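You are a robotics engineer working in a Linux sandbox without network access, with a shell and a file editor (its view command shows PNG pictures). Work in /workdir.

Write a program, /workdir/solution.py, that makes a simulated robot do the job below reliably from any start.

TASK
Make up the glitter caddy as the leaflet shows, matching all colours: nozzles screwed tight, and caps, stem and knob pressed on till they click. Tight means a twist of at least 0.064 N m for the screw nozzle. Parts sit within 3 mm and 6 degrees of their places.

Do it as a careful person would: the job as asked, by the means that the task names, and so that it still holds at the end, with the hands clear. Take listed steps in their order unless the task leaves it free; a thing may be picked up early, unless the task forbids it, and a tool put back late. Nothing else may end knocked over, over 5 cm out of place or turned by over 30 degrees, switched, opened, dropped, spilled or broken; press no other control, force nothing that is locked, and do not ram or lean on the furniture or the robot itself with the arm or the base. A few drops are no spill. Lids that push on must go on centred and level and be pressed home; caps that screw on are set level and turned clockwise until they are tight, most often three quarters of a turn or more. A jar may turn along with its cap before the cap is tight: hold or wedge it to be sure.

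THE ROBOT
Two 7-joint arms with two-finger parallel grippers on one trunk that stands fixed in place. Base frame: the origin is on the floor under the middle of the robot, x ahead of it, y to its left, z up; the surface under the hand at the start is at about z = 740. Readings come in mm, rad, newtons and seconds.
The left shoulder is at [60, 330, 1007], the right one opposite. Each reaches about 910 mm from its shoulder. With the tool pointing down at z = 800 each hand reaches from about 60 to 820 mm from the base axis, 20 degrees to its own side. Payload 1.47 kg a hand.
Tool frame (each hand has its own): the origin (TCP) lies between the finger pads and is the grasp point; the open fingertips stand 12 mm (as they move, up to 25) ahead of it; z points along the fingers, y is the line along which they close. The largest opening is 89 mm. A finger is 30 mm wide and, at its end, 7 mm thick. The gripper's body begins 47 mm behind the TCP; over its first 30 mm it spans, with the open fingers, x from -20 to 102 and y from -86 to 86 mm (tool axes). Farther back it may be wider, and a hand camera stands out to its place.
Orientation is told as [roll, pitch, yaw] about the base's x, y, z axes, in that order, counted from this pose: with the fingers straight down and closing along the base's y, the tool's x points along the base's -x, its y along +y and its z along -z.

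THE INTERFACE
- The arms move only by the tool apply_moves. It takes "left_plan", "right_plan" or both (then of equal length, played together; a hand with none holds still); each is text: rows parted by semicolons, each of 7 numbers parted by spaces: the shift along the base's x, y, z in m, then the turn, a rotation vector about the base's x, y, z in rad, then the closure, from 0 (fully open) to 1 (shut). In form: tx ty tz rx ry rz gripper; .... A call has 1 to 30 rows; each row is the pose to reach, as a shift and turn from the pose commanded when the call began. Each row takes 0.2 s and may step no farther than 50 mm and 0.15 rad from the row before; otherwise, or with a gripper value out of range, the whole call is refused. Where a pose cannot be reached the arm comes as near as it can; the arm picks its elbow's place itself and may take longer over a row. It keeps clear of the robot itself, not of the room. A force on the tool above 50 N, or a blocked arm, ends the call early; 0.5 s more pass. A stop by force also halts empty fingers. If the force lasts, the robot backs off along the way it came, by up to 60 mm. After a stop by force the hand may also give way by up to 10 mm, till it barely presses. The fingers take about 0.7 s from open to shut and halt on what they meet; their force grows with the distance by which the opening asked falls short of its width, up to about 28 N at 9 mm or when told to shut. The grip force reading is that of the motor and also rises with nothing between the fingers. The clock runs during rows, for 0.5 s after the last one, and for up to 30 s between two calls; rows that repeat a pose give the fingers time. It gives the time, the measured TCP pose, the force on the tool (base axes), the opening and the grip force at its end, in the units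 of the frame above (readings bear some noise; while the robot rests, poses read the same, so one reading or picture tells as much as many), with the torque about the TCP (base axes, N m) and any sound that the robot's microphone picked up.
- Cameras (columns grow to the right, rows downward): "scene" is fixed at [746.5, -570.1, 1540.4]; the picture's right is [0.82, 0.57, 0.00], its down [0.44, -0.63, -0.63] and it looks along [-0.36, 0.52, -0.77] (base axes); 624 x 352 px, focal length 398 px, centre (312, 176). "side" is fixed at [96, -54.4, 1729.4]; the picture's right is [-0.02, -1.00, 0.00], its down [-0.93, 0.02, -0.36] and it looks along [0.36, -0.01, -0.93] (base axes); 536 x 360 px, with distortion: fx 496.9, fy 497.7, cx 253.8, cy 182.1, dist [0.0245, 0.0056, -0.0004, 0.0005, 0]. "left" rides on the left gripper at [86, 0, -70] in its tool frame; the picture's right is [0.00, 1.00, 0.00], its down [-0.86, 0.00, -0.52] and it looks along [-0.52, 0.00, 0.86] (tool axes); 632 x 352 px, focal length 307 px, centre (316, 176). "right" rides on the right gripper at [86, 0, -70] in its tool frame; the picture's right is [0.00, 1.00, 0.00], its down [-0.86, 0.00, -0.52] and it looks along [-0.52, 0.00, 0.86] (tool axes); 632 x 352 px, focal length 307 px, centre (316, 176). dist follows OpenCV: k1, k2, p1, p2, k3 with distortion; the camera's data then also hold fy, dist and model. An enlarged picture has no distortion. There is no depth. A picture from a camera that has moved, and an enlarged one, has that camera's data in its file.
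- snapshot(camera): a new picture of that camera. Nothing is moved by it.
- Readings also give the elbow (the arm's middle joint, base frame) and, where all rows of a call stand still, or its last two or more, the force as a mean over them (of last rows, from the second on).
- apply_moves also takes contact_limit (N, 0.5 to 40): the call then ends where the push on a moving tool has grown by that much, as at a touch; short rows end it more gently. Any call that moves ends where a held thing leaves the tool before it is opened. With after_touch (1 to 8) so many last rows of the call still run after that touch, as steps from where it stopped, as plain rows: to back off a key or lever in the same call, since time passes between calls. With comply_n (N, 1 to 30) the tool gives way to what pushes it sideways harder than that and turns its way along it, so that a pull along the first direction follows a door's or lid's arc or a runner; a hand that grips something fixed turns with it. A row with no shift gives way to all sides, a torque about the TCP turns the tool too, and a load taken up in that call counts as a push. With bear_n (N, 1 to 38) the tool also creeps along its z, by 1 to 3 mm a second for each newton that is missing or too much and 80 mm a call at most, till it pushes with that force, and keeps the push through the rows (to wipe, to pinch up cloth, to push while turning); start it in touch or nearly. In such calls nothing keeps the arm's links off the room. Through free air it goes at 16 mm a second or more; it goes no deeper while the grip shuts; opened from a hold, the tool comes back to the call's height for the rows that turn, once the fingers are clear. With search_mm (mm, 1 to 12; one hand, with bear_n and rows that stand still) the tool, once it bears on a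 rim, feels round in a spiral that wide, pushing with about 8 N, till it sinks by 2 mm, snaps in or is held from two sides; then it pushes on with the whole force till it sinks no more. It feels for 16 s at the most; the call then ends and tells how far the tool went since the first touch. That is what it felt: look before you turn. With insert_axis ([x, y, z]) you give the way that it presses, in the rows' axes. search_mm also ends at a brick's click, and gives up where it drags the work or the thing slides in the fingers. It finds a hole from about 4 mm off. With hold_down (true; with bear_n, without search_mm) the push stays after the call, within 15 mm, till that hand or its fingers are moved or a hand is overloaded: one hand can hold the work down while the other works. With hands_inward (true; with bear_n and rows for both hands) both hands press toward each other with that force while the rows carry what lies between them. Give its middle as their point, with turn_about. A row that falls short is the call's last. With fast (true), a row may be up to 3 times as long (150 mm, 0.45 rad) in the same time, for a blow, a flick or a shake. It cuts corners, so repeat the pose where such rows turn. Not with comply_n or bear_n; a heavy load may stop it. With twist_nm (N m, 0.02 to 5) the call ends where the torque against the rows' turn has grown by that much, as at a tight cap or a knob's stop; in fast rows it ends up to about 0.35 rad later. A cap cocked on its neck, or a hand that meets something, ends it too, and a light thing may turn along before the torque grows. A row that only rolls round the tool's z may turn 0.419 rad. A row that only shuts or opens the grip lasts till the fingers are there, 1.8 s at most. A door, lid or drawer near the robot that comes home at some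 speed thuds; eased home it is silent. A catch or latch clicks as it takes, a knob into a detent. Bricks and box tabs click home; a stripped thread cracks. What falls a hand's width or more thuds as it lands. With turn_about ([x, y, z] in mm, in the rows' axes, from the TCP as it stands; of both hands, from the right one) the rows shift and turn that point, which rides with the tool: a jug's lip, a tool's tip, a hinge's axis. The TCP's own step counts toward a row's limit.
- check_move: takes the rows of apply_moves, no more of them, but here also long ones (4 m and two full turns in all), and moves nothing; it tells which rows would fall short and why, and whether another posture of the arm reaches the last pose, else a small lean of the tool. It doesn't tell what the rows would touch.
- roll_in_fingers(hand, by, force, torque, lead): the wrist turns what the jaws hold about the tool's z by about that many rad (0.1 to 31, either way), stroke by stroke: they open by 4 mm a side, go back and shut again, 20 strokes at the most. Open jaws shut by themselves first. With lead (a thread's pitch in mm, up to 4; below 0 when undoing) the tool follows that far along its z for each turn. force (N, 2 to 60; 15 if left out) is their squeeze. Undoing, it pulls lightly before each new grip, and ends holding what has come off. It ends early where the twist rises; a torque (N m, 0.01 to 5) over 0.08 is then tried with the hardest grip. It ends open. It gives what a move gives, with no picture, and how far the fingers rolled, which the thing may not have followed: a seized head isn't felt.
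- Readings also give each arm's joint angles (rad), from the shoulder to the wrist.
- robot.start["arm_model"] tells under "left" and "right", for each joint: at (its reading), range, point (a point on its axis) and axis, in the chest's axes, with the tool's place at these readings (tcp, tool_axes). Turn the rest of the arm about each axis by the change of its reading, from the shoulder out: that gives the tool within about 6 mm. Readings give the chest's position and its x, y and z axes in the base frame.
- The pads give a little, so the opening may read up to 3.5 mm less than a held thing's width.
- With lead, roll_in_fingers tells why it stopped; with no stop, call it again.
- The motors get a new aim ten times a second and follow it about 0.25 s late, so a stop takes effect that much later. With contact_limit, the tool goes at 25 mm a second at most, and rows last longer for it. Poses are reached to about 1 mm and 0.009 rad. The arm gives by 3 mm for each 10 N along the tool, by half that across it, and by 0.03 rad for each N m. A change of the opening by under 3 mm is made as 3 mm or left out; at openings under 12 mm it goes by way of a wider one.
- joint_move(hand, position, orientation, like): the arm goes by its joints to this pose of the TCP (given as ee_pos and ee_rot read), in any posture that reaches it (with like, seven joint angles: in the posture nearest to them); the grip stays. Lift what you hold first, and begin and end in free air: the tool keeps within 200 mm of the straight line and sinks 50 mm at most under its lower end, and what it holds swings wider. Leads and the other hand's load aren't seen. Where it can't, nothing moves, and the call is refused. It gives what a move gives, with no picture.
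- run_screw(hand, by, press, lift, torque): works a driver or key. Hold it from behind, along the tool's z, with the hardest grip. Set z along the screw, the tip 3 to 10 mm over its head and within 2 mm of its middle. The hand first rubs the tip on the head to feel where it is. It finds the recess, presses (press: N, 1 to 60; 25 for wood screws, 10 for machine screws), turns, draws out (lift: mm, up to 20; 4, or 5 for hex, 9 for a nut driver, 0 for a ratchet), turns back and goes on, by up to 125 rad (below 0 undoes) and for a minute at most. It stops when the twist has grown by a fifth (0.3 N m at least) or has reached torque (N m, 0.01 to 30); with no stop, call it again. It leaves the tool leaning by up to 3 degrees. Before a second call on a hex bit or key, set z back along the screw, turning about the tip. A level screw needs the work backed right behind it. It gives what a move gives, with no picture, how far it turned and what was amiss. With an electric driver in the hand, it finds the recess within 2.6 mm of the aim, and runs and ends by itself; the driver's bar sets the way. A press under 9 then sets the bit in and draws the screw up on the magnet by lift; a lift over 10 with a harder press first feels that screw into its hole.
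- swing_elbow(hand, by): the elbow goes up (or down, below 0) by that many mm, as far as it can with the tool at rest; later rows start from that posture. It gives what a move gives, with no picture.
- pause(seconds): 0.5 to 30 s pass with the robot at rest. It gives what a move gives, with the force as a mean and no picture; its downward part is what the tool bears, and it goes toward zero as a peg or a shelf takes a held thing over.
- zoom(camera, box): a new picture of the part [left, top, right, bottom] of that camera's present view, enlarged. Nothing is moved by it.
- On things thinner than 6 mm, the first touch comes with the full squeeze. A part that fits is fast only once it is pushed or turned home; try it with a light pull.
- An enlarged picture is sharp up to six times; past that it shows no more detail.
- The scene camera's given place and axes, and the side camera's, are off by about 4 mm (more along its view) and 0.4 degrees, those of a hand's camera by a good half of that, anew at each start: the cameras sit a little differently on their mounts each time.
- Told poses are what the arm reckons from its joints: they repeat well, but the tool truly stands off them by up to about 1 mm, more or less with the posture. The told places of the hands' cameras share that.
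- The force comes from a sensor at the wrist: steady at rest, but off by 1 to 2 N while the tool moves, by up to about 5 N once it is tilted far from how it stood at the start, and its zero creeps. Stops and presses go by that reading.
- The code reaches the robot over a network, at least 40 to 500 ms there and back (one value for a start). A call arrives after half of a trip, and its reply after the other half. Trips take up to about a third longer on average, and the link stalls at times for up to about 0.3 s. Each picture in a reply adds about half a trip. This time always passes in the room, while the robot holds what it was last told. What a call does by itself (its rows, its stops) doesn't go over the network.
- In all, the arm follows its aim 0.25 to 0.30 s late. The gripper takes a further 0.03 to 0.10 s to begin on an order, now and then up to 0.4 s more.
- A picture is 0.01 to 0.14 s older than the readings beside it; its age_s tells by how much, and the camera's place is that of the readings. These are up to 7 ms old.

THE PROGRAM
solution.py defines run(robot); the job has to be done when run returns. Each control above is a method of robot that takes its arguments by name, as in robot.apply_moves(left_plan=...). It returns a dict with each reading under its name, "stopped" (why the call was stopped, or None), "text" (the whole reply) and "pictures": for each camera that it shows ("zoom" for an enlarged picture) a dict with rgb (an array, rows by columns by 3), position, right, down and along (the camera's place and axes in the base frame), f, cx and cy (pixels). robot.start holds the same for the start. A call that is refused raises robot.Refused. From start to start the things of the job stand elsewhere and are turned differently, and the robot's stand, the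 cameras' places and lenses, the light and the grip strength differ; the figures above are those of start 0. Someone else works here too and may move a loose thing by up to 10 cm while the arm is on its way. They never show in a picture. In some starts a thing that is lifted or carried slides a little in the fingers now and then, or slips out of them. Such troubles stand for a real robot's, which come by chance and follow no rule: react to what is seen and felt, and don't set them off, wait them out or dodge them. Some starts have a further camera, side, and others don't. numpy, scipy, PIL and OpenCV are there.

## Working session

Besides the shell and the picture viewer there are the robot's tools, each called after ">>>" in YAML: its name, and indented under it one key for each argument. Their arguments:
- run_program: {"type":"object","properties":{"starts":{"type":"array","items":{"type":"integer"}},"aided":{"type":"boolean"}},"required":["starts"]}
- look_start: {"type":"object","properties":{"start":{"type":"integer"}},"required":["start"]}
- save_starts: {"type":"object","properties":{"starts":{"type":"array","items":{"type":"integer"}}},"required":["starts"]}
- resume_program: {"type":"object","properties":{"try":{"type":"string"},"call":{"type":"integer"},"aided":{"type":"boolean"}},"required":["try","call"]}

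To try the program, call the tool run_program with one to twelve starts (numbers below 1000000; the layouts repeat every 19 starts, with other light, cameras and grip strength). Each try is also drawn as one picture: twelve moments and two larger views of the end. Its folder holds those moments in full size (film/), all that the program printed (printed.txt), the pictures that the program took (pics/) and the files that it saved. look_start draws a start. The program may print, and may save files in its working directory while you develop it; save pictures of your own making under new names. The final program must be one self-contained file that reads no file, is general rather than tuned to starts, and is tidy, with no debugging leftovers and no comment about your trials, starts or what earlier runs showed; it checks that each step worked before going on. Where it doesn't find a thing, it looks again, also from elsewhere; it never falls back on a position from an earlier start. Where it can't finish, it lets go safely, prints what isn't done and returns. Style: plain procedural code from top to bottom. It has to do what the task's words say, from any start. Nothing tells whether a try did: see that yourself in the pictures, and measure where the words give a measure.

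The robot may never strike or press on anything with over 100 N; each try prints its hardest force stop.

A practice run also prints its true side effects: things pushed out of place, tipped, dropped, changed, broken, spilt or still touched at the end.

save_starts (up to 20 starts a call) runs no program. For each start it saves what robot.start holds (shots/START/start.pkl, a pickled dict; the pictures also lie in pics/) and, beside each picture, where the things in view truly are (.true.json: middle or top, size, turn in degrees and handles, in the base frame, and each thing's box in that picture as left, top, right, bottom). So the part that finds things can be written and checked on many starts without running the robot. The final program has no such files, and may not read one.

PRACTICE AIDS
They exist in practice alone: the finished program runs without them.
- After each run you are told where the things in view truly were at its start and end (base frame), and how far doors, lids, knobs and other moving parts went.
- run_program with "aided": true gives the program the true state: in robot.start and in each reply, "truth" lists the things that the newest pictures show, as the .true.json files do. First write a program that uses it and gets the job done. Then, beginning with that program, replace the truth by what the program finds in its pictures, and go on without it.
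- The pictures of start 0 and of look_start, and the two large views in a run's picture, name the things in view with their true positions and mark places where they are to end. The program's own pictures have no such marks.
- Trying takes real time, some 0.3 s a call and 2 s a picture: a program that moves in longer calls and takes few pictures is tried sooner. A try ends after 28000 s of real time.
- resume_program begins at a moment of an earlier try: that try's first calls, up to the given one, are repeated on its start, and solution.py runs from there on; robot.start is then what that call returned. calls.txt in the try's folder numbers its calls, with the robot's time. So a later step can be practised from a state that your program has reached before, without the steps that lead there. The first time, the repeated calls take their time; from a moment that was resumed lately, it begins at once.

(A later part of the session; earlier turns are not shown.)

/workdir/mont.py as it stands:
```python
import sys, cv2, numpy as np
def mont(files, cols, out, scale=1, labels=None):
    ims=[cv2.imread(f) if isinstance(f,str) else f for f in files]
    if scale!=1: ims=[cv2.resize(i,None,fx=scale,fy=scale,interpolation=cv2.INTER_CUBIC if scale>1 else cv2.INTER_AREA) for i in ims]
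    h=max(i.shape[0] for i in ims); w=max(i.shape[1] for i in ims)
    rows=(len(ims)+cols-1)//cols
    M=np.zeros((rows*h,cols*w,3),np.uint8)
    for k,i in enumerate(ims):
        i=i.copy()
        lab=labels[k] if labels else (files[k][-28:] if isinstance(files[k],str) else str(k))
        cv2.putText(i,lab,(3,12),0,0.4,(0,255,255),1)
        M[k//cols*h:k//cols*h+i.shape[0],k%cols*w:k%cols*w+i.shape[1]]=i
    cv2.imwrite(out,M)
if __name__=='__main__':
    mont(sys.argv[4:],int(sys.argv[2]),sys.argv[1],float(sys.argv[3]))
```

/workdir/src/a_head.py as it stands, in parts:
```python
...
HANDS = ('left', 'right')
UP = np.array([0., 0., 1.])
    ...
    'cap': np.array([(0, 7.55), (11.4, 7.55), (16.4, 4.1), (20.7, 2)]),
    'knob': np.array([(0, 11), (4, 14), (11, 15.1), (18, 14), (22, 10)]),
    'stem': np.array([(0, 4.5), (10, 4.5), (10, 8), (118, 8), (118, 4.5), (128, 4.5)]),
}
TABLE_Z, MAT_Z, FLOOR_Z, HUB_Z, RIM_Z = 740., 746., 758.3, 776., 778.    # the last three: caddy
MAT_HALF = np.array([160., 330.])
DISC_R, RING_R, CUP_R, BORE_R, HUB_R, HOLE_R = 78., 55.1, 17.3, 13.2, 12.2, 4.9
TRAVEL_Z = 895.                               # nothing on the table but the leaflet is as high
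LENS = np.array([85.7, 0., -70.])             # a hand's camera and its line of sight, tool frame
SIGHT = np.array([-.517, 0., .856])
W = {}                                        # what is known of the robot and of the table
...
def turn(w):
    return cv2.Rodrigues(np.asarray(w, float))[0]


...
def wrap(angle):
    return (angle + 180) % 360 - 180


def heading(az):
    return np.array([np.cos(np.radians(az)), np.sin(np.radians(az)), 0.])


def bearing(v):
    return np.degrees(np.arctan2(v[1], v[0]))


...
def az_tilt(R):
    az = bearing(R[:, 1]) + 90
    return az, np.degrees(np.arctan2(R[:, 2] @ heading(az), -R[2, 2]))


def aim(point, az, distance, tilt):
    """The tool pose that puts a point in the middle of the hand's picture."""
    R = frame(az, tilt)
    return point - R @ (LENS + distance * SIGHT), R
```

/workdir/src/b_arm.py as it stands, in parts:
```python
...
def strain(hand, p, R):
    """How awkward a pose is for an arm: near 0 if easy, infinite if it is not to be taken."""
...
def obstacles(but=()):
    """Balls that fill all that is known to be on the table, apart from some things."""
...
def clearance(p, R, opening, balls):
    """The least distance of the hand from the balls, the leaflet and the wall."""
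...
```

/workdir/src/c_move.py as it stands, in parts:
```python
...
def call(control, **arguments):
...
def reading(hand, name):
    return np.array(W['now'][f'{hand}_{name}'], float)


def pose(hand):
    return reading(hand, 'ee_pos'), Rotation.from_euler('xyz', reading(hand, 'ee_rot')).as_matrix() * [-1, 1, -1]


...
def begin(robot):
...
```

View /workdir/v/a.png

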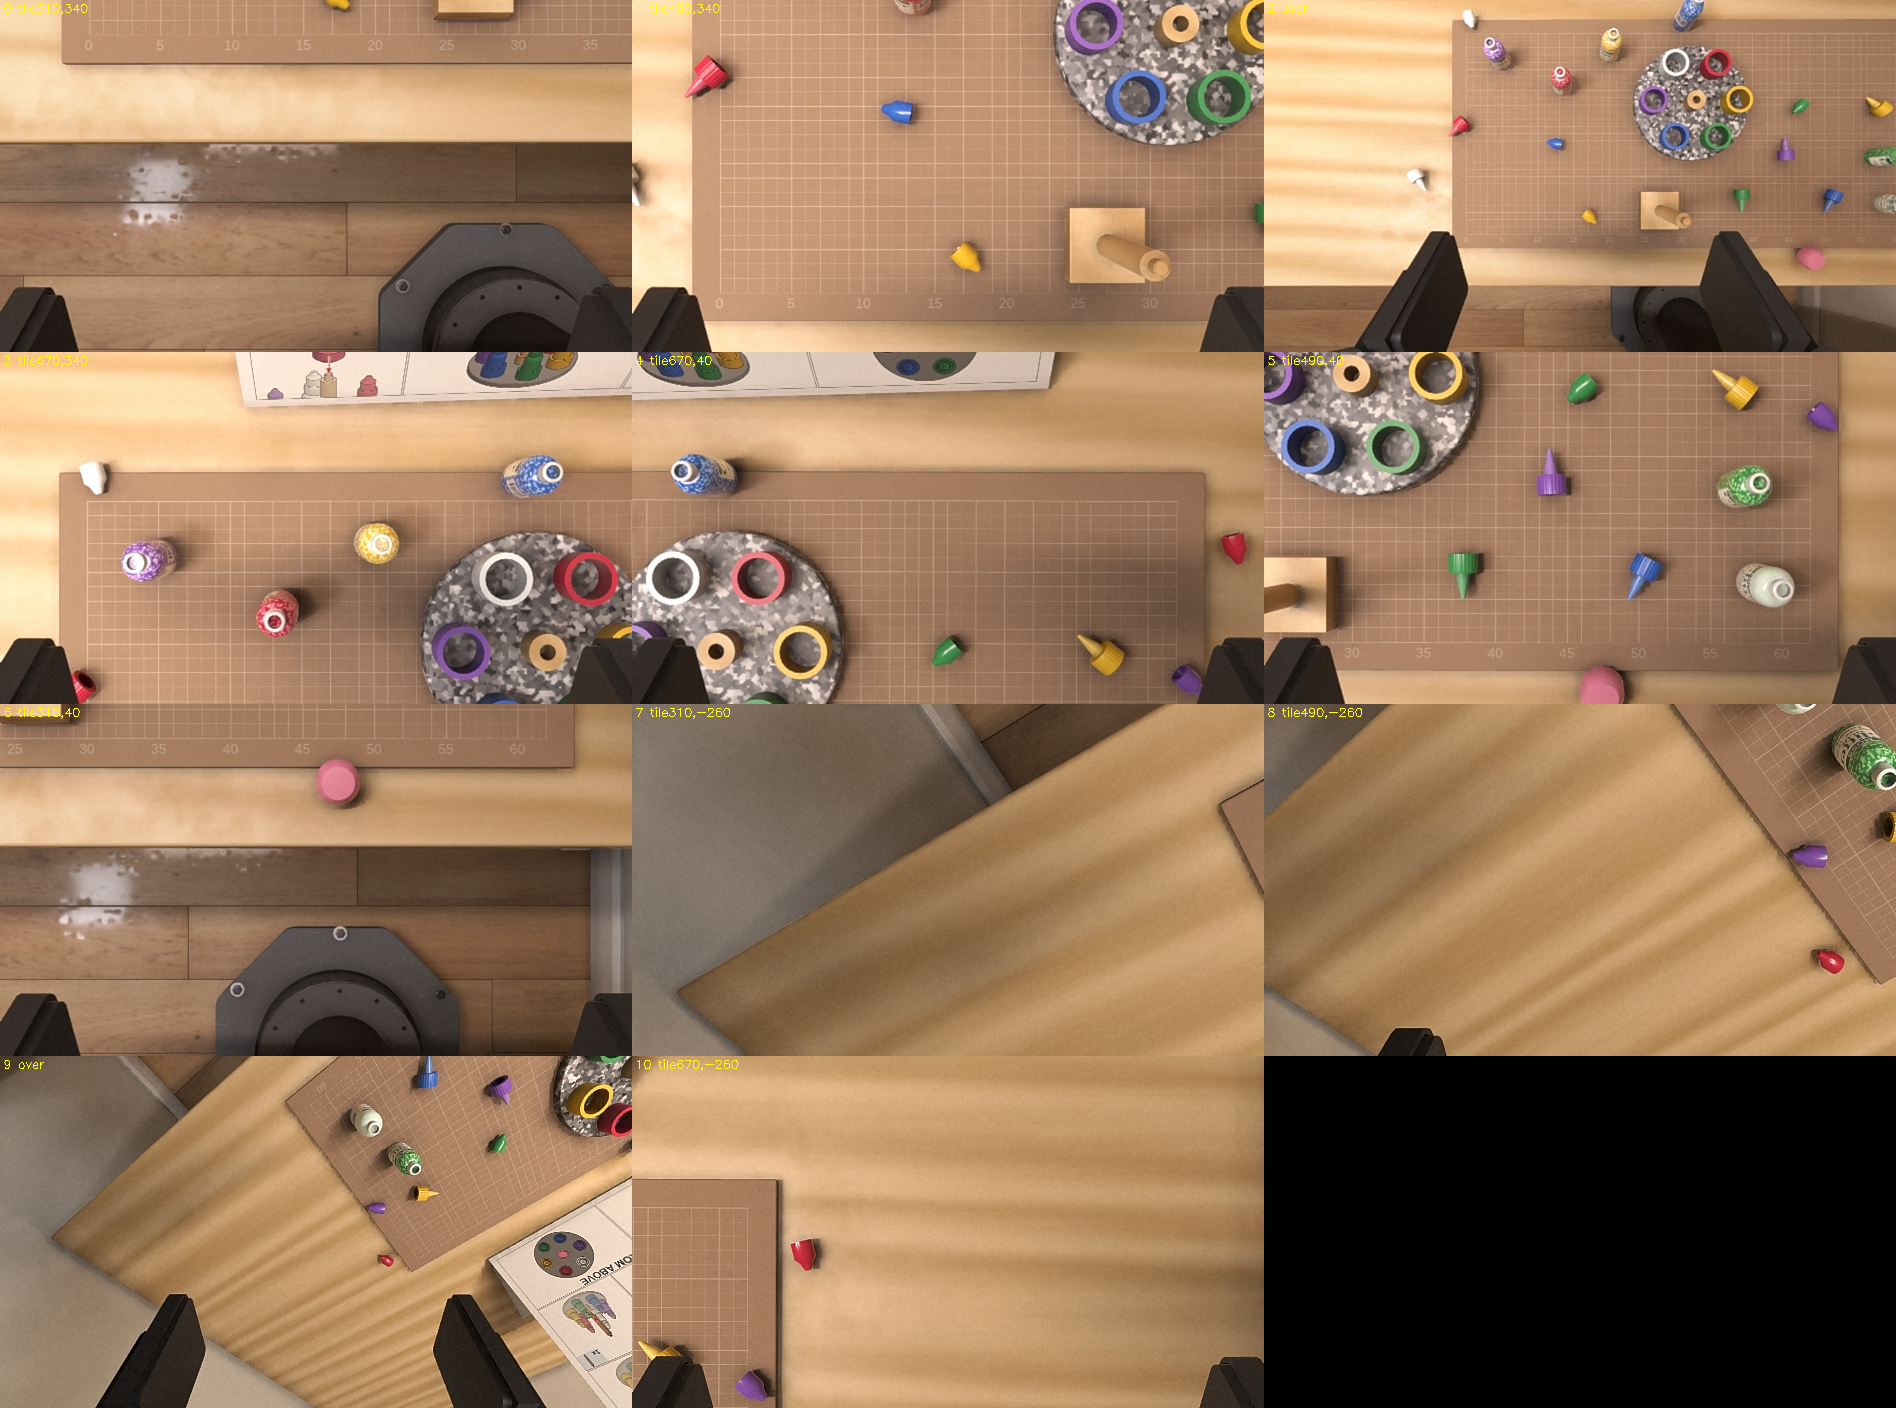

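```bash
cd /workdir && python3 - <<'E'
import pickle,numpy as np,sys
from mont import mont
ims=[];lab=[]
for s in range(0,19):
    st=pickle.load(open(f'shots/{s}/start.pkl','rb'))
    ims.append(st['pictures']['scene']['rgb'][...,::-1]); lab.append(str(s))
    print(s,st['left_ee_pos'],st['right_ee_pos'],np.round(st['pictures']['scene']['position']),list(st['pictures']),st['chest position'])
mont(ims,4,'v/a.png',.75,lab)
E
```

```text
0 [443.6, 132.4, 1058.9] [381.2, -262.0, 1091.9] [ 746. -570. 1540.] ['scene', 'right', 'left', 'side'] [-0.2, 0.0, 1007.0]
1 [453.7, 199.8, 1023.5] [369.0, -131.5, 1077.5] [ 550. -380. 1649.] ['scene', 'right', 'left', 'side'] [-0.0, 0.1, 1007.1]
2 [375.5, 112.2, 1065.3] [542.8, -344.1, 1031.7] [  31.  810. 1378.] ['scene', 'right', 'left', 'side'] [-0.2, 0.0, 1006.9]
3 [409.4, 216.6, 1095.4] [372.0, -121.4, 1086.6] [ 160.  794. 1445.] ['scene', 'right', 'left', 'side'] [0.1, 0.1, 1006.9]
4 [389.1, 36.1, 1094.9] [477.0, -394.0, 990.0] [ 780.  433. 1520.] ['scene', 'right', 'left', 'side'] [-0.1, -0.0, 1006.9]
5 [388.9, 39.2, 1094.8] [414.7, -394.0, 1049.9] [ 957. -576. 1472.] ['scene', 'right', 'left', 'side'] [-0.1, -0.1, 1007.1]
6 [412.7, 209.2, 1021.8] [422.3, -188.0, 1051.5] [ -28. -388. 1536.] ['scene', 'right', 'left', 'side'] [-0.1, -0.0, 1007.1]
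7 [459.8, 267.6, 1016.6] [443.5, -130.9, 991.7] [ 803.  576. 1534.] ['scene', 'right', 'left', 'side'] [0.1, 0.0, 1007.0]
8 [388.4, 51.7, 1096.1] [392.9, -245.0, 1083.3] [ 172.  588. 1565.] ['scene', 'right', 'left', 'side'] [0.1, -0.0, 1006.9]
9 [449.3, 241.4, 996.2] [468.4, -207.0, 999.9] [   5. -414. 1605.] ['scene', 'right', 'left', 'side'] [-0.0, -0.1, 1006.9]
10 [436.7, 151.6, 1053.8] [362.7, -147.6, 1085.4] [ 131.  724. 1440.] ['scene', 'right', 'left', 'side'] [-0.1, 0.2, 1006.9]
11 [440.1, 235.5, 1053.3] [444.1, -128.2, 1013.0] [ 843. -293. 1586.] ['scene', 'right', 'left', 'side'] [0.1, 0.0, 1007.0]
12 [493.5, 80.3, 986.8] [441.4, -305.5, 1055.4] [ 825. -537. 1447.] ['scene', 'right', 'left', 'side'] [0.1, 0.0, 1007.0]
13 [435.8, 155.5, 1055.3] [417.0, -200.4, 1043.5] [   4.  753. 1340.] ['scene', 'right', 'left', 'side'] [-0.1, 0.1, 1007.1]
14 [390.0, -36.4, 1082.8] [394.7, -504.9, 1069.4] [ 803.  265. 1583.] ['scene', 'right', 'left', 'side'] [0.1, 0.1, 1007.1]
15 [437.3, 151.2, 1032.7] [437.4, -228.3, 997.0] [ 211.  689. 1531.] ['scene', 'right', 'left', 'side'] [-0.1, -0.0, 1007.0]
16 [532.5, 316.9, 1017.6] [444.1, -130.6, 1058.7] [  64.  773. 1374.] ['scene', 'right', 'left', 'side'] [-0.2, -0.0, 1007.0]
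17 [417.9, 199.1, 1039.6] [428.4, -176.3, 1078.8] [ 502.  828. 1494.] ['scene', 'right', 'left', 'side'] [0.1, 0.1, 1007.1]
18 [446.8, 119.4, 1018.5] [408.5, -217.8, 1075.3] [ -32.  940. 1530.] ['scene', 'right', 'left', 'side'] [0.0, -0.2, 1006.9]
```

View /workdir/v/a.png

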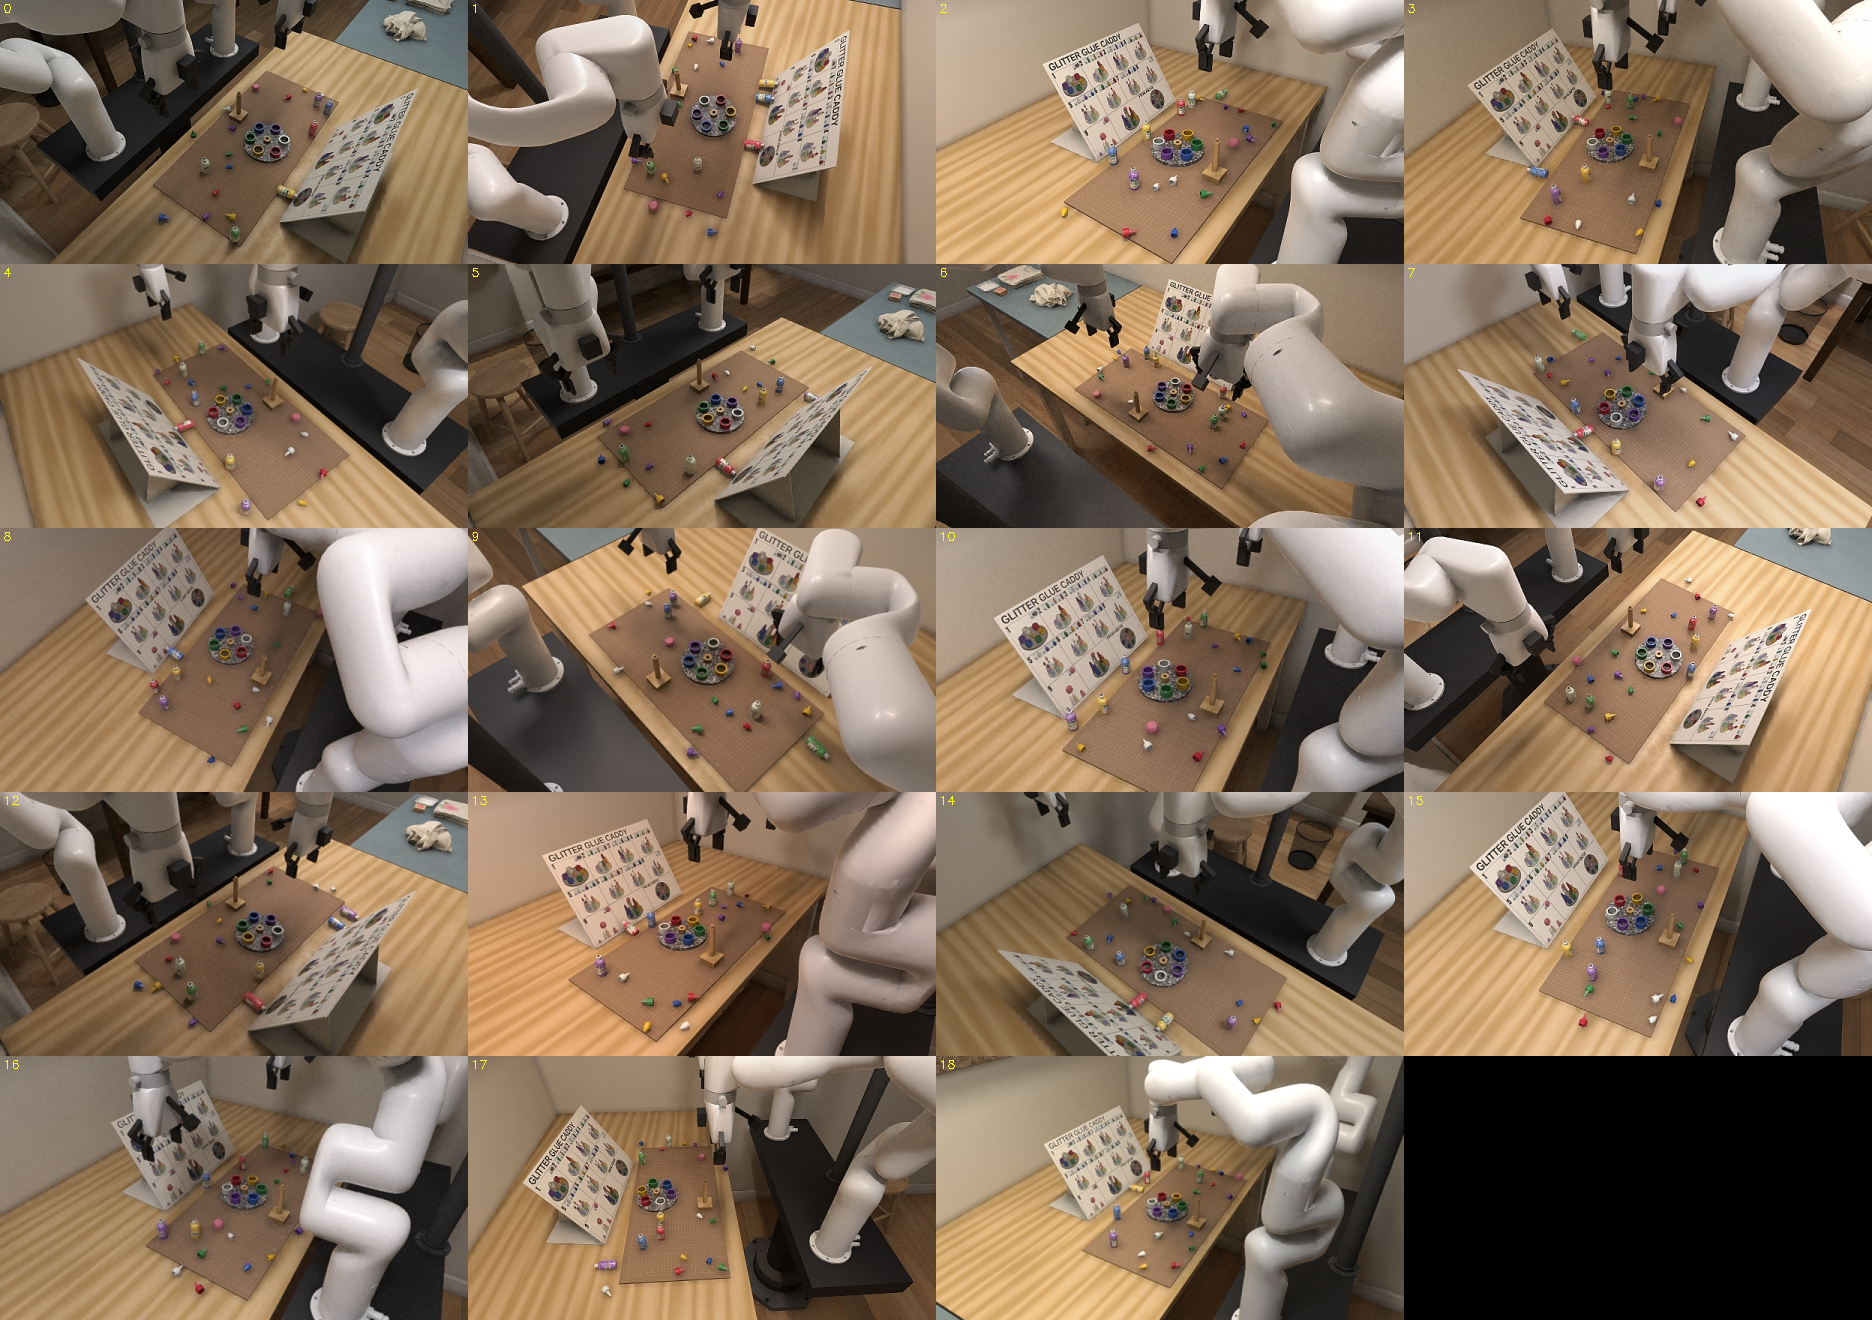

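```bash
cd /workdir && cat > src/d_cam.py <<'E'
# ---------------------------------------------------------------- cameras

def camera(picture, hand=None):
    """A picture with its camera's place, its axes as columns and its lens, as they are told."""
    axes = Rotation.from_matrix(np.column_stack([picture[key] for key in ('right', 'down', 'along')])).as_matrix()
    return dict(rgb=picture['rgb'], hand=hand, place=np.array(picture['position'], float), axes=axes,
                f=float(picture['f']), centre=np.array([picture['cx'], picture['cy']]) - .5)


def corrected(view, mount):
    """The same with the camera shifted, turned and scaled on its mount."""
    return dict(view, place=view['place'] + view['axes'] @ mount[:3], axes=view['axes'] @ turn(mount[3:6]),
                f=view['f'] * (1 + mount[6]))


def project(view, points):
    local = (points - view['place']) @ view['axes']
    return view['centre'] + view['f'] * local[..., :2] / np.maximum(local[..., 2:], 1)


def ray(view, pixels):
    flat = (np.asarray(pixels, float) - view['centre']) / view['f']
    return flat @ view['axes'][:, :2].T + view['axes'][:, 2]


def at_height(view, pixels, z):
    rays = ray(view, pixels)
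    return view['place'] + rays * (z - view['place'][2]) / np.minimum(rays[..., 2:], -1e-3)


def sample(image, pixels, outside=0):
    pixels = np.asarray(pixels, np.float32)
    flat = pixels.reshape(-1, pixels.shape[-2], 2)
    values = cv2.remap(image, flat, None, cv2.INTER_LINEAR, borderValue=[outside] * 3)
    return values.reshape(pixels.shape[:-1] + image.shape[2:])


def log_rgb(view, blur):
    return np.log(cv2.GaussianBlur(view['rgb'].astype(np.float32), (0, 0), blur) + 4)


def find_mat(views):
    """The middle of the mat: its border parts a redder inside from the yellower wood."""
    xs, ys = np.arange(50, 950, 2.), np.arange(-650, 750, 2.)
    plane = np.stack([*np.meshgrid(xs, ys, indexing='ij'), np.full((len(xs), len(ys)), MAT_Z - 1)], -1)
    score = np.zeros(plane.shape[:2])
    for view in views:
        redness = sample(log_rgb(view, .8) @ np.float32([1, -2, 1]), project(view, plane), np.nan)
        for axis in (0, 1):
            step = np.nan_to_num(np.roll(redness, 2, axis) - np.roll(redness, -2, axis))
            step = np.clip(step, -.12, .12) * (np.abs(step) < .4)
            length, half = int(MAT_HALF[1 - axis]), int(MAT_HALF[axis] / 2)
            step = cv2.blur(step, (1, length) if axis else (length, 1), borderType=cv2.BORDER_CONSTANT) * length
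            score += np.roll(step, -half, axis) - np.roll(step, half, axis)
    score[:100], score[-100:], score[:, :180], score[:, -180:] = 0, 0, 0, 0
    best = np.unravel_index(score.argmax(), score.shape)
    return np.r_[plane[best][:2], MAT_Z], score[best]

E
cat > dev/lib.py <<'E'
import glob,sys,pickle,json,numpy as np
sys.path.insert(0,'/workdir'); from mont import mont
np.set_printoptions(precision=2,suppress=True,linewidth=220)
for f in sorted(glob.glob('/workdir/src/*.py')): exec(compile(open(f).read(),f,'exec'))
def start_of(s): return pickle.load(open(f'/workdir/shots/{s}/start.pkl','rb'))
def truth_of(s):
    out={}
    for f in glob.glob(f'/workdir/shots/{s}/pics/*.true.json'):
        for t in json.load(open(f))['things']: out[(t['name'],tuple(t['centre']))]=t
    return list(out.values())
class Fake:
    Refused=RuntimeError
    def __init__(s,st): s.start=st
E
cat > dev/t1.py <<'E'
exec(open('/workdir/dev/lib.py').read())
ims=[]
for s in range(19):
    st=start_of(s); V=[camera(st['pictures'][k]) for k in ('left','right','scene')]
    m,sc=find_mat(V); cad=[t for t in truth_of(s) if 'caddy' in t['name']][0]
    print(s,m,round(sc),[(find_mat([v])[0][:2]-m[:2],round(find_mat([v])[1])) for v in V],np.array(cad['centre'][:2])-m[:2],cad['yaw'])
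    if s in (0,3,7,11,14,17):
      for v in V[:2]:
        im=v['rgb'][...,::-1].copy(); P=m+np.array([[1,1,0],[1,-1,0],[-.3,-1,0],[-.3,1,0]])*[160,330,0]
        cv2.polylines(im,[project(v,P).round().astype('i4')],True,(0,255,0),1); ims.append(im)
mont(ims,4,'v/a.png',.75)
E
python3 dev/t1.py
```

```text
0 [450. -18. 746.] 120 [(array([ 0., -2.]), 40), (array([-2., -2.]), 36), (array([2., 4.]), 52)] [41.  2.] -90.0
1 [400. 142. 746.] 80 [(array([0., 6.]), 38), (array([0., 0.]), 36), (array([12., -4.]), 34)] [ 36. -19.] 20.0
2 [446.  90. 746.] 116 [(array([ 2., -4.]), 49), (array([-2., -6.]), 14), (array([-2.,  4.]), 71)] [44.  0.] -90.0
3 [450.  90. 746.] 159 [(array([0., 2.]), 49), (array([ 2., -2.]), 46), (array([0., 0.]), 69)] [40.  0.] -90.0
4 [400. -58. 746.] 131 [(array([0., 0.]), 48), (array([ 0., -2.]), 23), (array([-2.,  6.]), 70)] [40. -2.] -90.0
5 [450. -60. 746.] 87 [(array([-2.,  0.]), 44), (array([-4.,  0.]), 27), (array([6., 2.]), 43)] [40.  0.] -90.0
6 [502.  42. 746.] 163 [(array([ 0., -4.]), 61), (array([-2.,  2.]), 46), (array([2., 0.]), 65)] [42. -2.] -90.0
7 [400. 134. 746.] 111 [(array([0., 0.]), 31), (array([0., 4.]), 23), (array([ 2., -2.]), 63)] [40.  6.] -90.0
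8 [446.  50. 746.] 139 [(array([0., 0.]), 51), (array([ 0., -4.]), 38), (array([2., 2.]), 64)] [ 46. -23.] 100.0
9 [398.  42. 746.] 137 [(array([ 0., -4.]), 36), (array([ 2., -2.]), 33), (array([0., 2.]), 72)] [42. -2.] -90.0
10 [448.  38. 746.] 114 [(array([4., 2.]), 45), (array([4., 2.]), 54), (array([-4., -2.]), 64)] [54. 14.] -179.0
11 [550. 192. 746.] 150 [(array([0., 0.]), 74), (array([2., 0.]), 41), (array([-4., -2.]), 54)] [40. -2.] -90.0
12 [398.  -6. 746.] 94 [(array([ 2., -2.]), 34), (array([ 2., -4.]), 26), (array([-8.,  0.]), 46)] [42. -4.] -90.0
13 [498. 142. 746.] 132 [(array([-2., -2.]), 56), (array([ 0., -4.]), 32), (array([-2.,  6.]), 63)] [42. -2.] -90.0
14 [400. -52. 746.] 113 [(array([ 2., -2.]), 41), (array([4., 0.]), 21), (array([-2.,  0.]), 59)] [42.  1.] -89.0
15 [454.  86. 746.] 118 [(array([-2.,  0.]), 43), (array([-14.,   0.]), 30), (array([2., 2.]), 73)] [36.  4.] -90.0
16 [402.  78. 746.] 91 [(array([0., 0.]), 28), (array([-2.,  4.]), 30), (array([ 4., -2.]), 50)] [41.  1.] -91.0
17 [552.  88. 746.] 131 [(array([-4.,  0.]), 69), (array([-4.,  2.]), 53), (array([ 6., 12.]), 68)] [67. -9.] -12.0
18 [474.  -8. 746.] 110 [(array([0., 6.]), 44), (array([-2., 12.]), 40), (array([ 6., -2.]), 63)] [26. 20.] -100.0
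```

View /workdir/v/a.png

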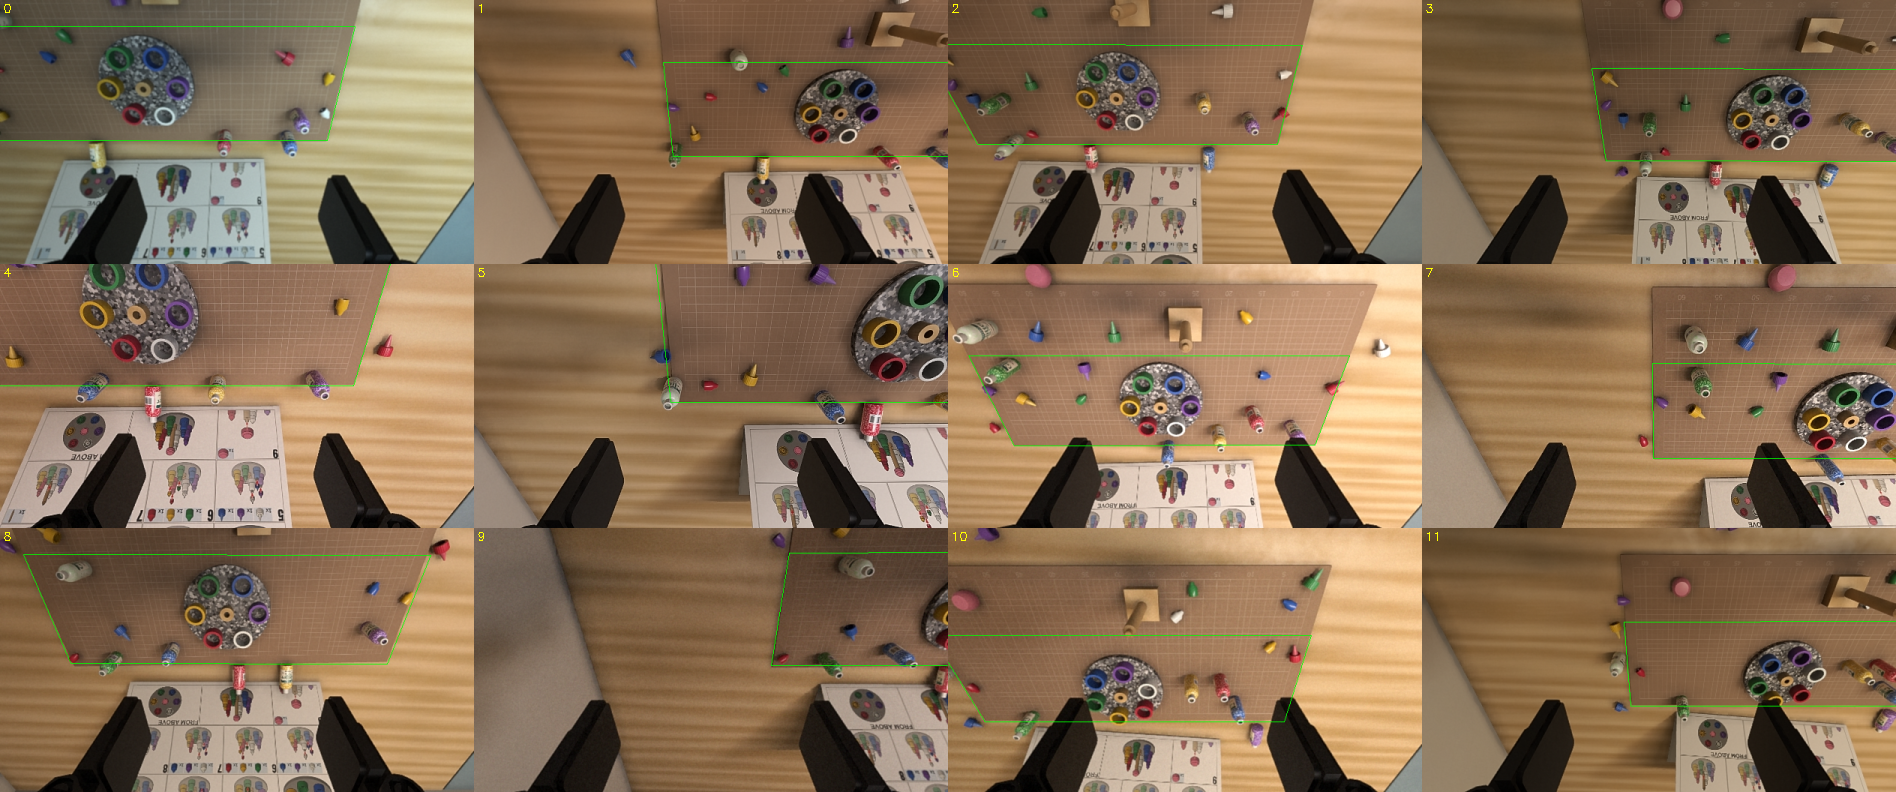

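```bash
cd /workdir && python3 - <<'E'
exec(open('/workdir/dev/lib.py').read())
ims=[]
for s,(u,v) in ((2,(120,15)),(10,(60,20)),(13,(70,20)),(12,(320,110))):
    st=start_of(s); im=st['pictures']['scene']['rgb'][v:v+240,u:u+300,::-1]; ims.append(cv2.resize(im,None,fx=3,fy=3,interpolation=cv2.INTER_CUBIC))
mont(ims,2,'v/a.png',1)
E
```

```text
(no output)
```

View /workdir/v/a.png

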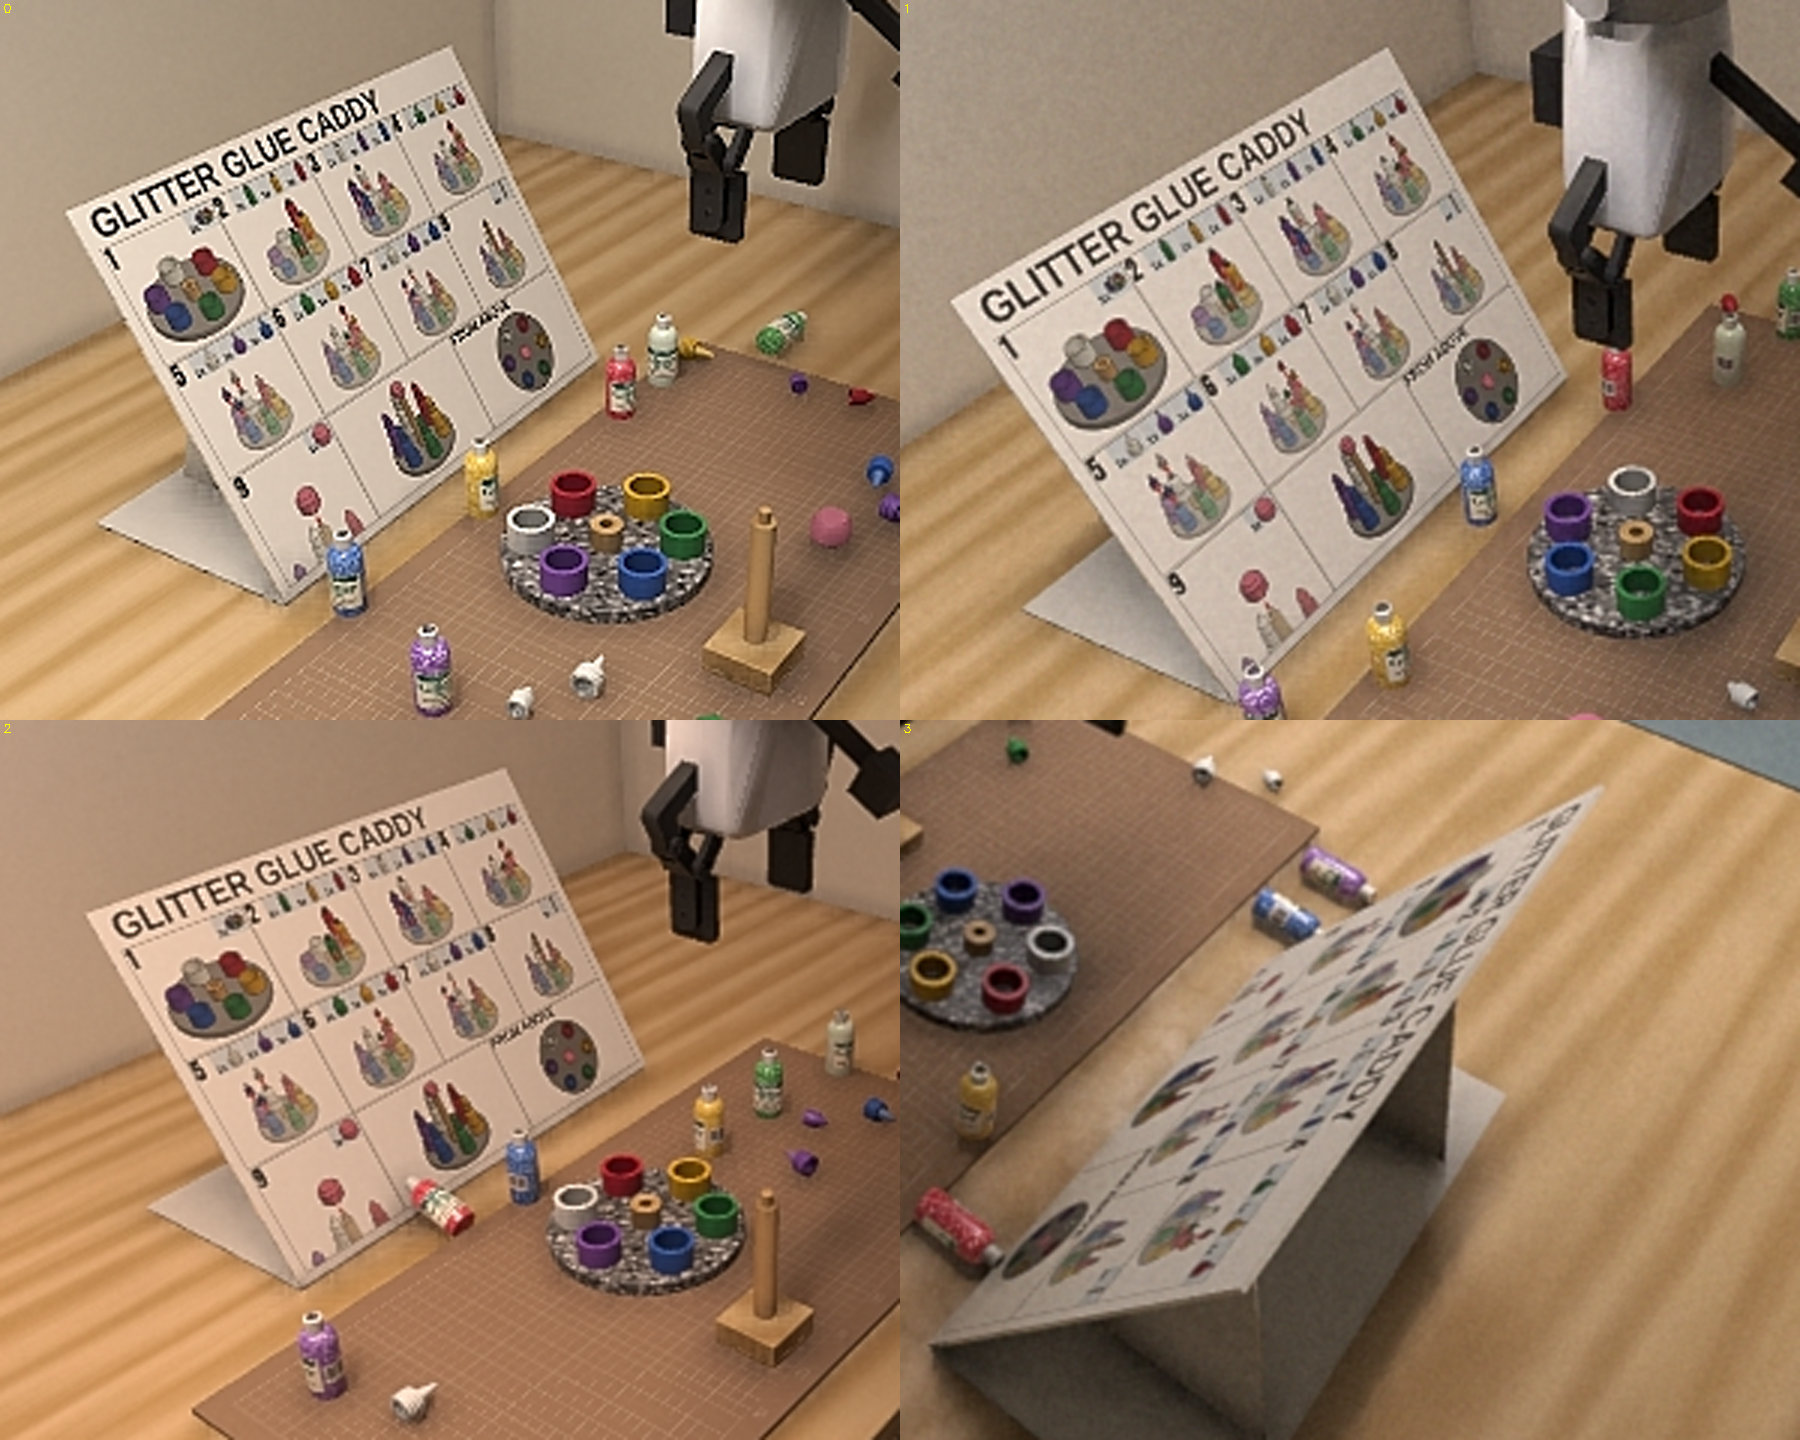

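```bash
cd /workdir && python3 - <<'E'
exec(open('/workdir/dev/lib.py').read())
D={2:((120,15),[(67,210),(450,45),(598,360),(285,601)]),10:((60,20),[(52,301),(486,47),(665,377),(340,700)]),13:((70,20),[(86,192),(504,48),(645,347),(303,565)]),12:((320,110),[(703,67),(355,568),(32,625)])}
for s,(o,c) in D.items():
    st=start_of(s); v=camera(st['pictures']['scene']); uv=np.array(o)+(np.array(c)+.5)/3-.5
    m=find_mat([camera(st['pictures'][k]) for k in ('left','right','scene')])[0]
    def corners(x):
        f=np.r_[x[:2],742]; a=heading(x[2]+90); u=heading(x[2])*np.sin(np.radians(x[3]))+UP*np.cos(np.radians(x[3]))
        return np.array([f+a*x[4]+u*x[5],f-a*x[4]+u*x[5],f-a*x[4],f+a*x[4]])[:len(c)]
    r=least_squares(lambda x:np.r_[(project(v,corners(x))-uv).ravel(),(x[4]-200)*.01],[m[0]+200,m[1],0,35,200,300]); print(s,m,r.x,r.x[:2]-m[:2],np.abs(r.fun).max())
E
```

```text
2 [446.  90. 746.] [650.23  52.63   1.15  30.12 207.08 299.35] [204.23 -37.37] 0.13053554208277518
10 [448.  38. 746.] [660.12  73.38  -0.51  30.17 206.75 298.7 ] [212.12  35.38] 0.40805357193403324
13 [498. 142. 746.] [707.64 145.16   1.55  30.52 205.57 299.7 ] [209.64   3.16] 0.23406275991827385
12 [398.  -6. 746.] [608.97 -59.93   2.58  30.61 208.78 302.55] [210.97 -53.93] 0.08775229665253363
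```

```bash
cd /workdir && python3 - <<'E'
import re
s=open('src/a_head.py').read()
s=s.replace("""    'knob': np.array([(0, 11), (4, 14), (11, 15.1), (18, 14), (22, 10)]),
    'stem': np.array([(0, 4.5), (10, 4.5), (10, 8), (118, 8), (118, 4.5), (128, 4.5)]),""","""    'knob': np.array([(0, 12), (3.2, 15), (15.5, 15), (20.1, 11.4)]),
    'stem': np.array([(0, 4), (10, 4), (10, 8), (110, 8), (110, 4), (119, 4)]),""")
s=s.replace("TRAVEL_Z = 895. ","BOARD_HALF, BOARD_LENGTH, BOARD_LEAN = 207., 300., 30.                   # the leaflet\nTRAVEL_Z = 895. ")
open('src/a_head.py','w').write(s)
s=open('src/d_cam.py').read()
s+='''
def board_axes(yaw):
    """Along the leaflet's foot, up its face, and out of its face."""
    slope = heading(yaw) * np.sin(np.radians(BOARD_LEAN)) + UP * np.cos(np.radians(BOARD_LEAN))
    return np.column_stack([heading(yaw - 90), slope, np.cross(heading(yaw - 90), slope)])


def find_board(views):
    """The leaflet behind the mat: its border parts white paper from the wood."""
    border = [(x, 0, 0, 1) for x in np.linspace(-195, 195, 40)]
    border += [(side * BOARD_HALF, y, -side, 0) for side in (-1, 1) for y in np.linspace(10, 200, 20)]
    border = np.array(border)
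    feet = np.stack(np.meshgrid(np.arange(180, 250, 2.), np.arange(-120, 121, 4.), TABLE_Z + 2 - MAT_Z), -1)
    feet = W['mat'] + feet.reshape(-1, 1, 3)
    whiteness = [log_rgb(view, .7) @ np.float32([-1, 0, 1]) for view in views]
    found = []
    for yaw in np.arange(-10, 10.1, 1):
        axes, score = board_axes(yaw), 0
        for view, white in zip(views, whiteness):
            inner, outer = (sample(white, project(view, feet + (border[:, :2] + k * border[:, 2:]) @ axes.T[:2]), np.nan)
                            for k in (3, -3))
            score += np.clip(np.nan_to_num(inner - outer), -.3, .3).sum(1)
        found.append((score.max(), feet[score.argmax(), 0], axes))
    return max(found, key=lambda item: item[0])[1:]


def picture_of(hand, point, zoom):
    """An enlarged picture round a point, by a hand's camera."""
    p, R = pose(hand)
    local = R.T @ (point - p) - LENS
    half = np.array([316., 176.])
    middle = half + 307 * np.array([local[1], local @ np.cross(SIGHT, [0, 1, 0])]) / max(local @ SIGHT, 1)
    middle = np.clip(middle, half / zoom, 2 * half - half / zoom)
    box = np.r_[middle - half / zoom, middle + half / zoom].tolist()
    view = camera(call('zoom', camera=hand, box=box)['pictures']['zoom'], hand)
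    view.update(tool=(p, R), opening=float(reading(hand, 'width')))
    return corrected(view, W['mount'][hand])


def viewpoints(point, distance, hands, azimuths, tilts, but=()):
    """Poses from which a point can be seen, the best first; the earlier tilts are preferred."""
    balls, found = obstacles(but), []
    for hand in hands:
        here = az_tilt(pose(hand)[1])[0]
        for rank, tilt in enumerate(tilts):
            for az in azimuths:
                p, R = aim(point, az, distance, tilt)
                if clearance(p, R, 89, balls) > 12:
                    cost = strain(hand, p, R) + .3 * rank + abs(wrap(az - here)) / 900 + .25 * W['parked'][hand]
                    found += [(cost, hand, p, R)] * int(cost < np.inf)
    return [item[1:] for item in sorted(found, key=lambda item: item[0])]

'''
open('src/d_cam.py','w').write(s)
E
cat > dev/t2.py <<'E'
exec(open('/workdir/dev/lib.py').read())
import time
ims=[]
for s in range(19):
    st=start_of(s); begin(Fake(st)); V=[camera(st['pictures'][k]) for k in ('left','right','scene')]
    W['mat']=find_mat(V)[0]; W['wall']=W['mat'][1]-681; t=time.time(); W['board']=foot,axes=find_board(V); f2,a2=find_board(V[:2])
    print(s,W['mat'][:2],(foot-W['mat'])[:2],round(bearing(axes[:,0])+90),(f2-foot)[:2],round(bearing(a2[:,0])+90),round(time.time()-t,1),end=' ')
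    for y in (270,0,-270):
        for x in (-165,0,165):
            vp=viewpoints(W['mat']+[x,y,0],430,HANDS,(0,180),(31,20,10,0,-10))
            print('%s%d/%d'%(vp[0][0][0],*np.round(az_tilt(vp[0][2]))) if vp else '-',end=' ')
    print()
    if s in (0,3,7,11,14,17):
      for v in V[:3:2]:
        im=v['rgb'][...,::-1].copy(); P=foot+np.array([[1,1,0],[1,0,0],[-1,0,0],[-1,1,0]])*[207,300,0]@axes.T
        cv2.polylines(im,[project(v,P).round().astype('i4')],True,(0,255,0),1); ims.append(im)
mont(ims,4,'v/a.png',.75)
E
python3 dev/t2.py
```

```text
0 [450. -18.] [210.   0.] 1 [-2. -8.] 0 2.8 r0/31 r0/31 l0/31 l180/31 r0/31 r0/31 l0/31 l0/31 r0/31 
1 [400. 142.] [210. -12.] 0 [0. 8.] -1 3.0 l0/0 l0/20 l0/31 r180/31 r0/31 r0/31 l180/31 l0/31 l0/31 
2 [446.  90.] [206. -36.] 0 [2. 0.] 0 2.7 l0/10 l0/20 l0/31 r180/31 l0/31 l0/31 l180/31 l0/31 l0/31 
3 [450.  90.] [214. -56.] -1 [ 2. 12.] -1 2.7 l0/10 l0/20 l0/31 r180/31 l0/31 l0/31 l180/31 l0/31 l0/31 
4 [400. -58.] [210. -28.] 1 [0. 0.] 1 2.9 r180/31 r0/31 r0/31 l180/31 l180/31 r0/31 l0/31 r0/20 r0/31 
5 [450. -60.] [218. -12.] 5 [-2.  0.] 5 2.6 r0/31 r0/31 l0/31 l180/31 l0/31 l0/31 l0/31 r0/20 r0/31 
6 [502.  42.] [206.  60.] 0 [ 0. -4.] -2 2.7 r0/31 l0/31 l0/31 r180/31 r0/31 r0/31 l0/31 l0/31 r0/31 
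7 [400. 134.] [206.   0.] 0 [0. 0.] 0 2.6 l0/0 l0/20 l0/31 r180/31 r0/31 r0/31 l180/31 l0/31 l0/31 
8 [446.  50.] [222. -20.] 3 [-2.  0.] 4 2.7 r0/31 l0/20 l0/31 r180/31 l0/31 l0/31 l0/31 l0/31 r0/31 
9 [398.  42.] [200. -88.] 2 [  2. -12.] 2 2.5 r0/31 r0/31 l0/31 r180/31 l0/31 l0/31 l180/31 l0/31 l0/31 
10 [448.  38.] [222.  36.] -1 [0. 0.] -1 2.5 r0/31 l0/20 l0/31 r180/31 r0/31 r0/31 l0/31 l0/31 r0/31 
11 [550. 192.] [218.  -4.] 2 [0. 0.] 2 2.6 l0/20 l0/31 l0/31 r0/31 r0/31 l0/31 l180/31 r0/31 r0/31 
12 [398.  -6.] [218. -64.] 2 [0. 0.] 2 2.6 r0/31 r0/31 l0/31 l180/31 r0/31 r0/31 l0/31 l0/31 r0/31 
13 [498. 142.] [212.   0.] 2 [  2. -12.] 2 2.7 l0/10 l0/31 l0/31 r180/31 l0/31 r0/31 l180/31 l0/31 l0/31 
14 [400. -52.] [208. -24.] 0 [ 0. 12.] 0 2.6 r180/31 r0/31 r0/31 l180/31 l180/31 l0/31 l0/31 r0/20 r0/31 
15 [454.  86.] [218.  -4.] 1 [-4.  4.] 2 2.3 l0/10 l0/20 l0/31 r180/31 l0/31 l0/31 l180/31 l0/31 l0/31 
16 [402.  78.] [208. -12.] 0 [0. 0.] 0 2.1 l0/0 l0/20 l0/31 r180/31 l0/31 l0/31 l180/31 l0/31 l0/31 
17 [552.  88.] [206.  -4.] -6 [-4. -4.] -6 2.3 l0/20 l0/31 l0/31 r180/31 l0/31 l0/31 l0/31 l0/31 r0/31 
18 [474.  -8.] [240.   0.] 0 [-2.  0.] 0 2.4 r0/31 r0/31 l0/31 l0/31 l0/31 l0/31 l0/31 l0/31 r0/31 
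```

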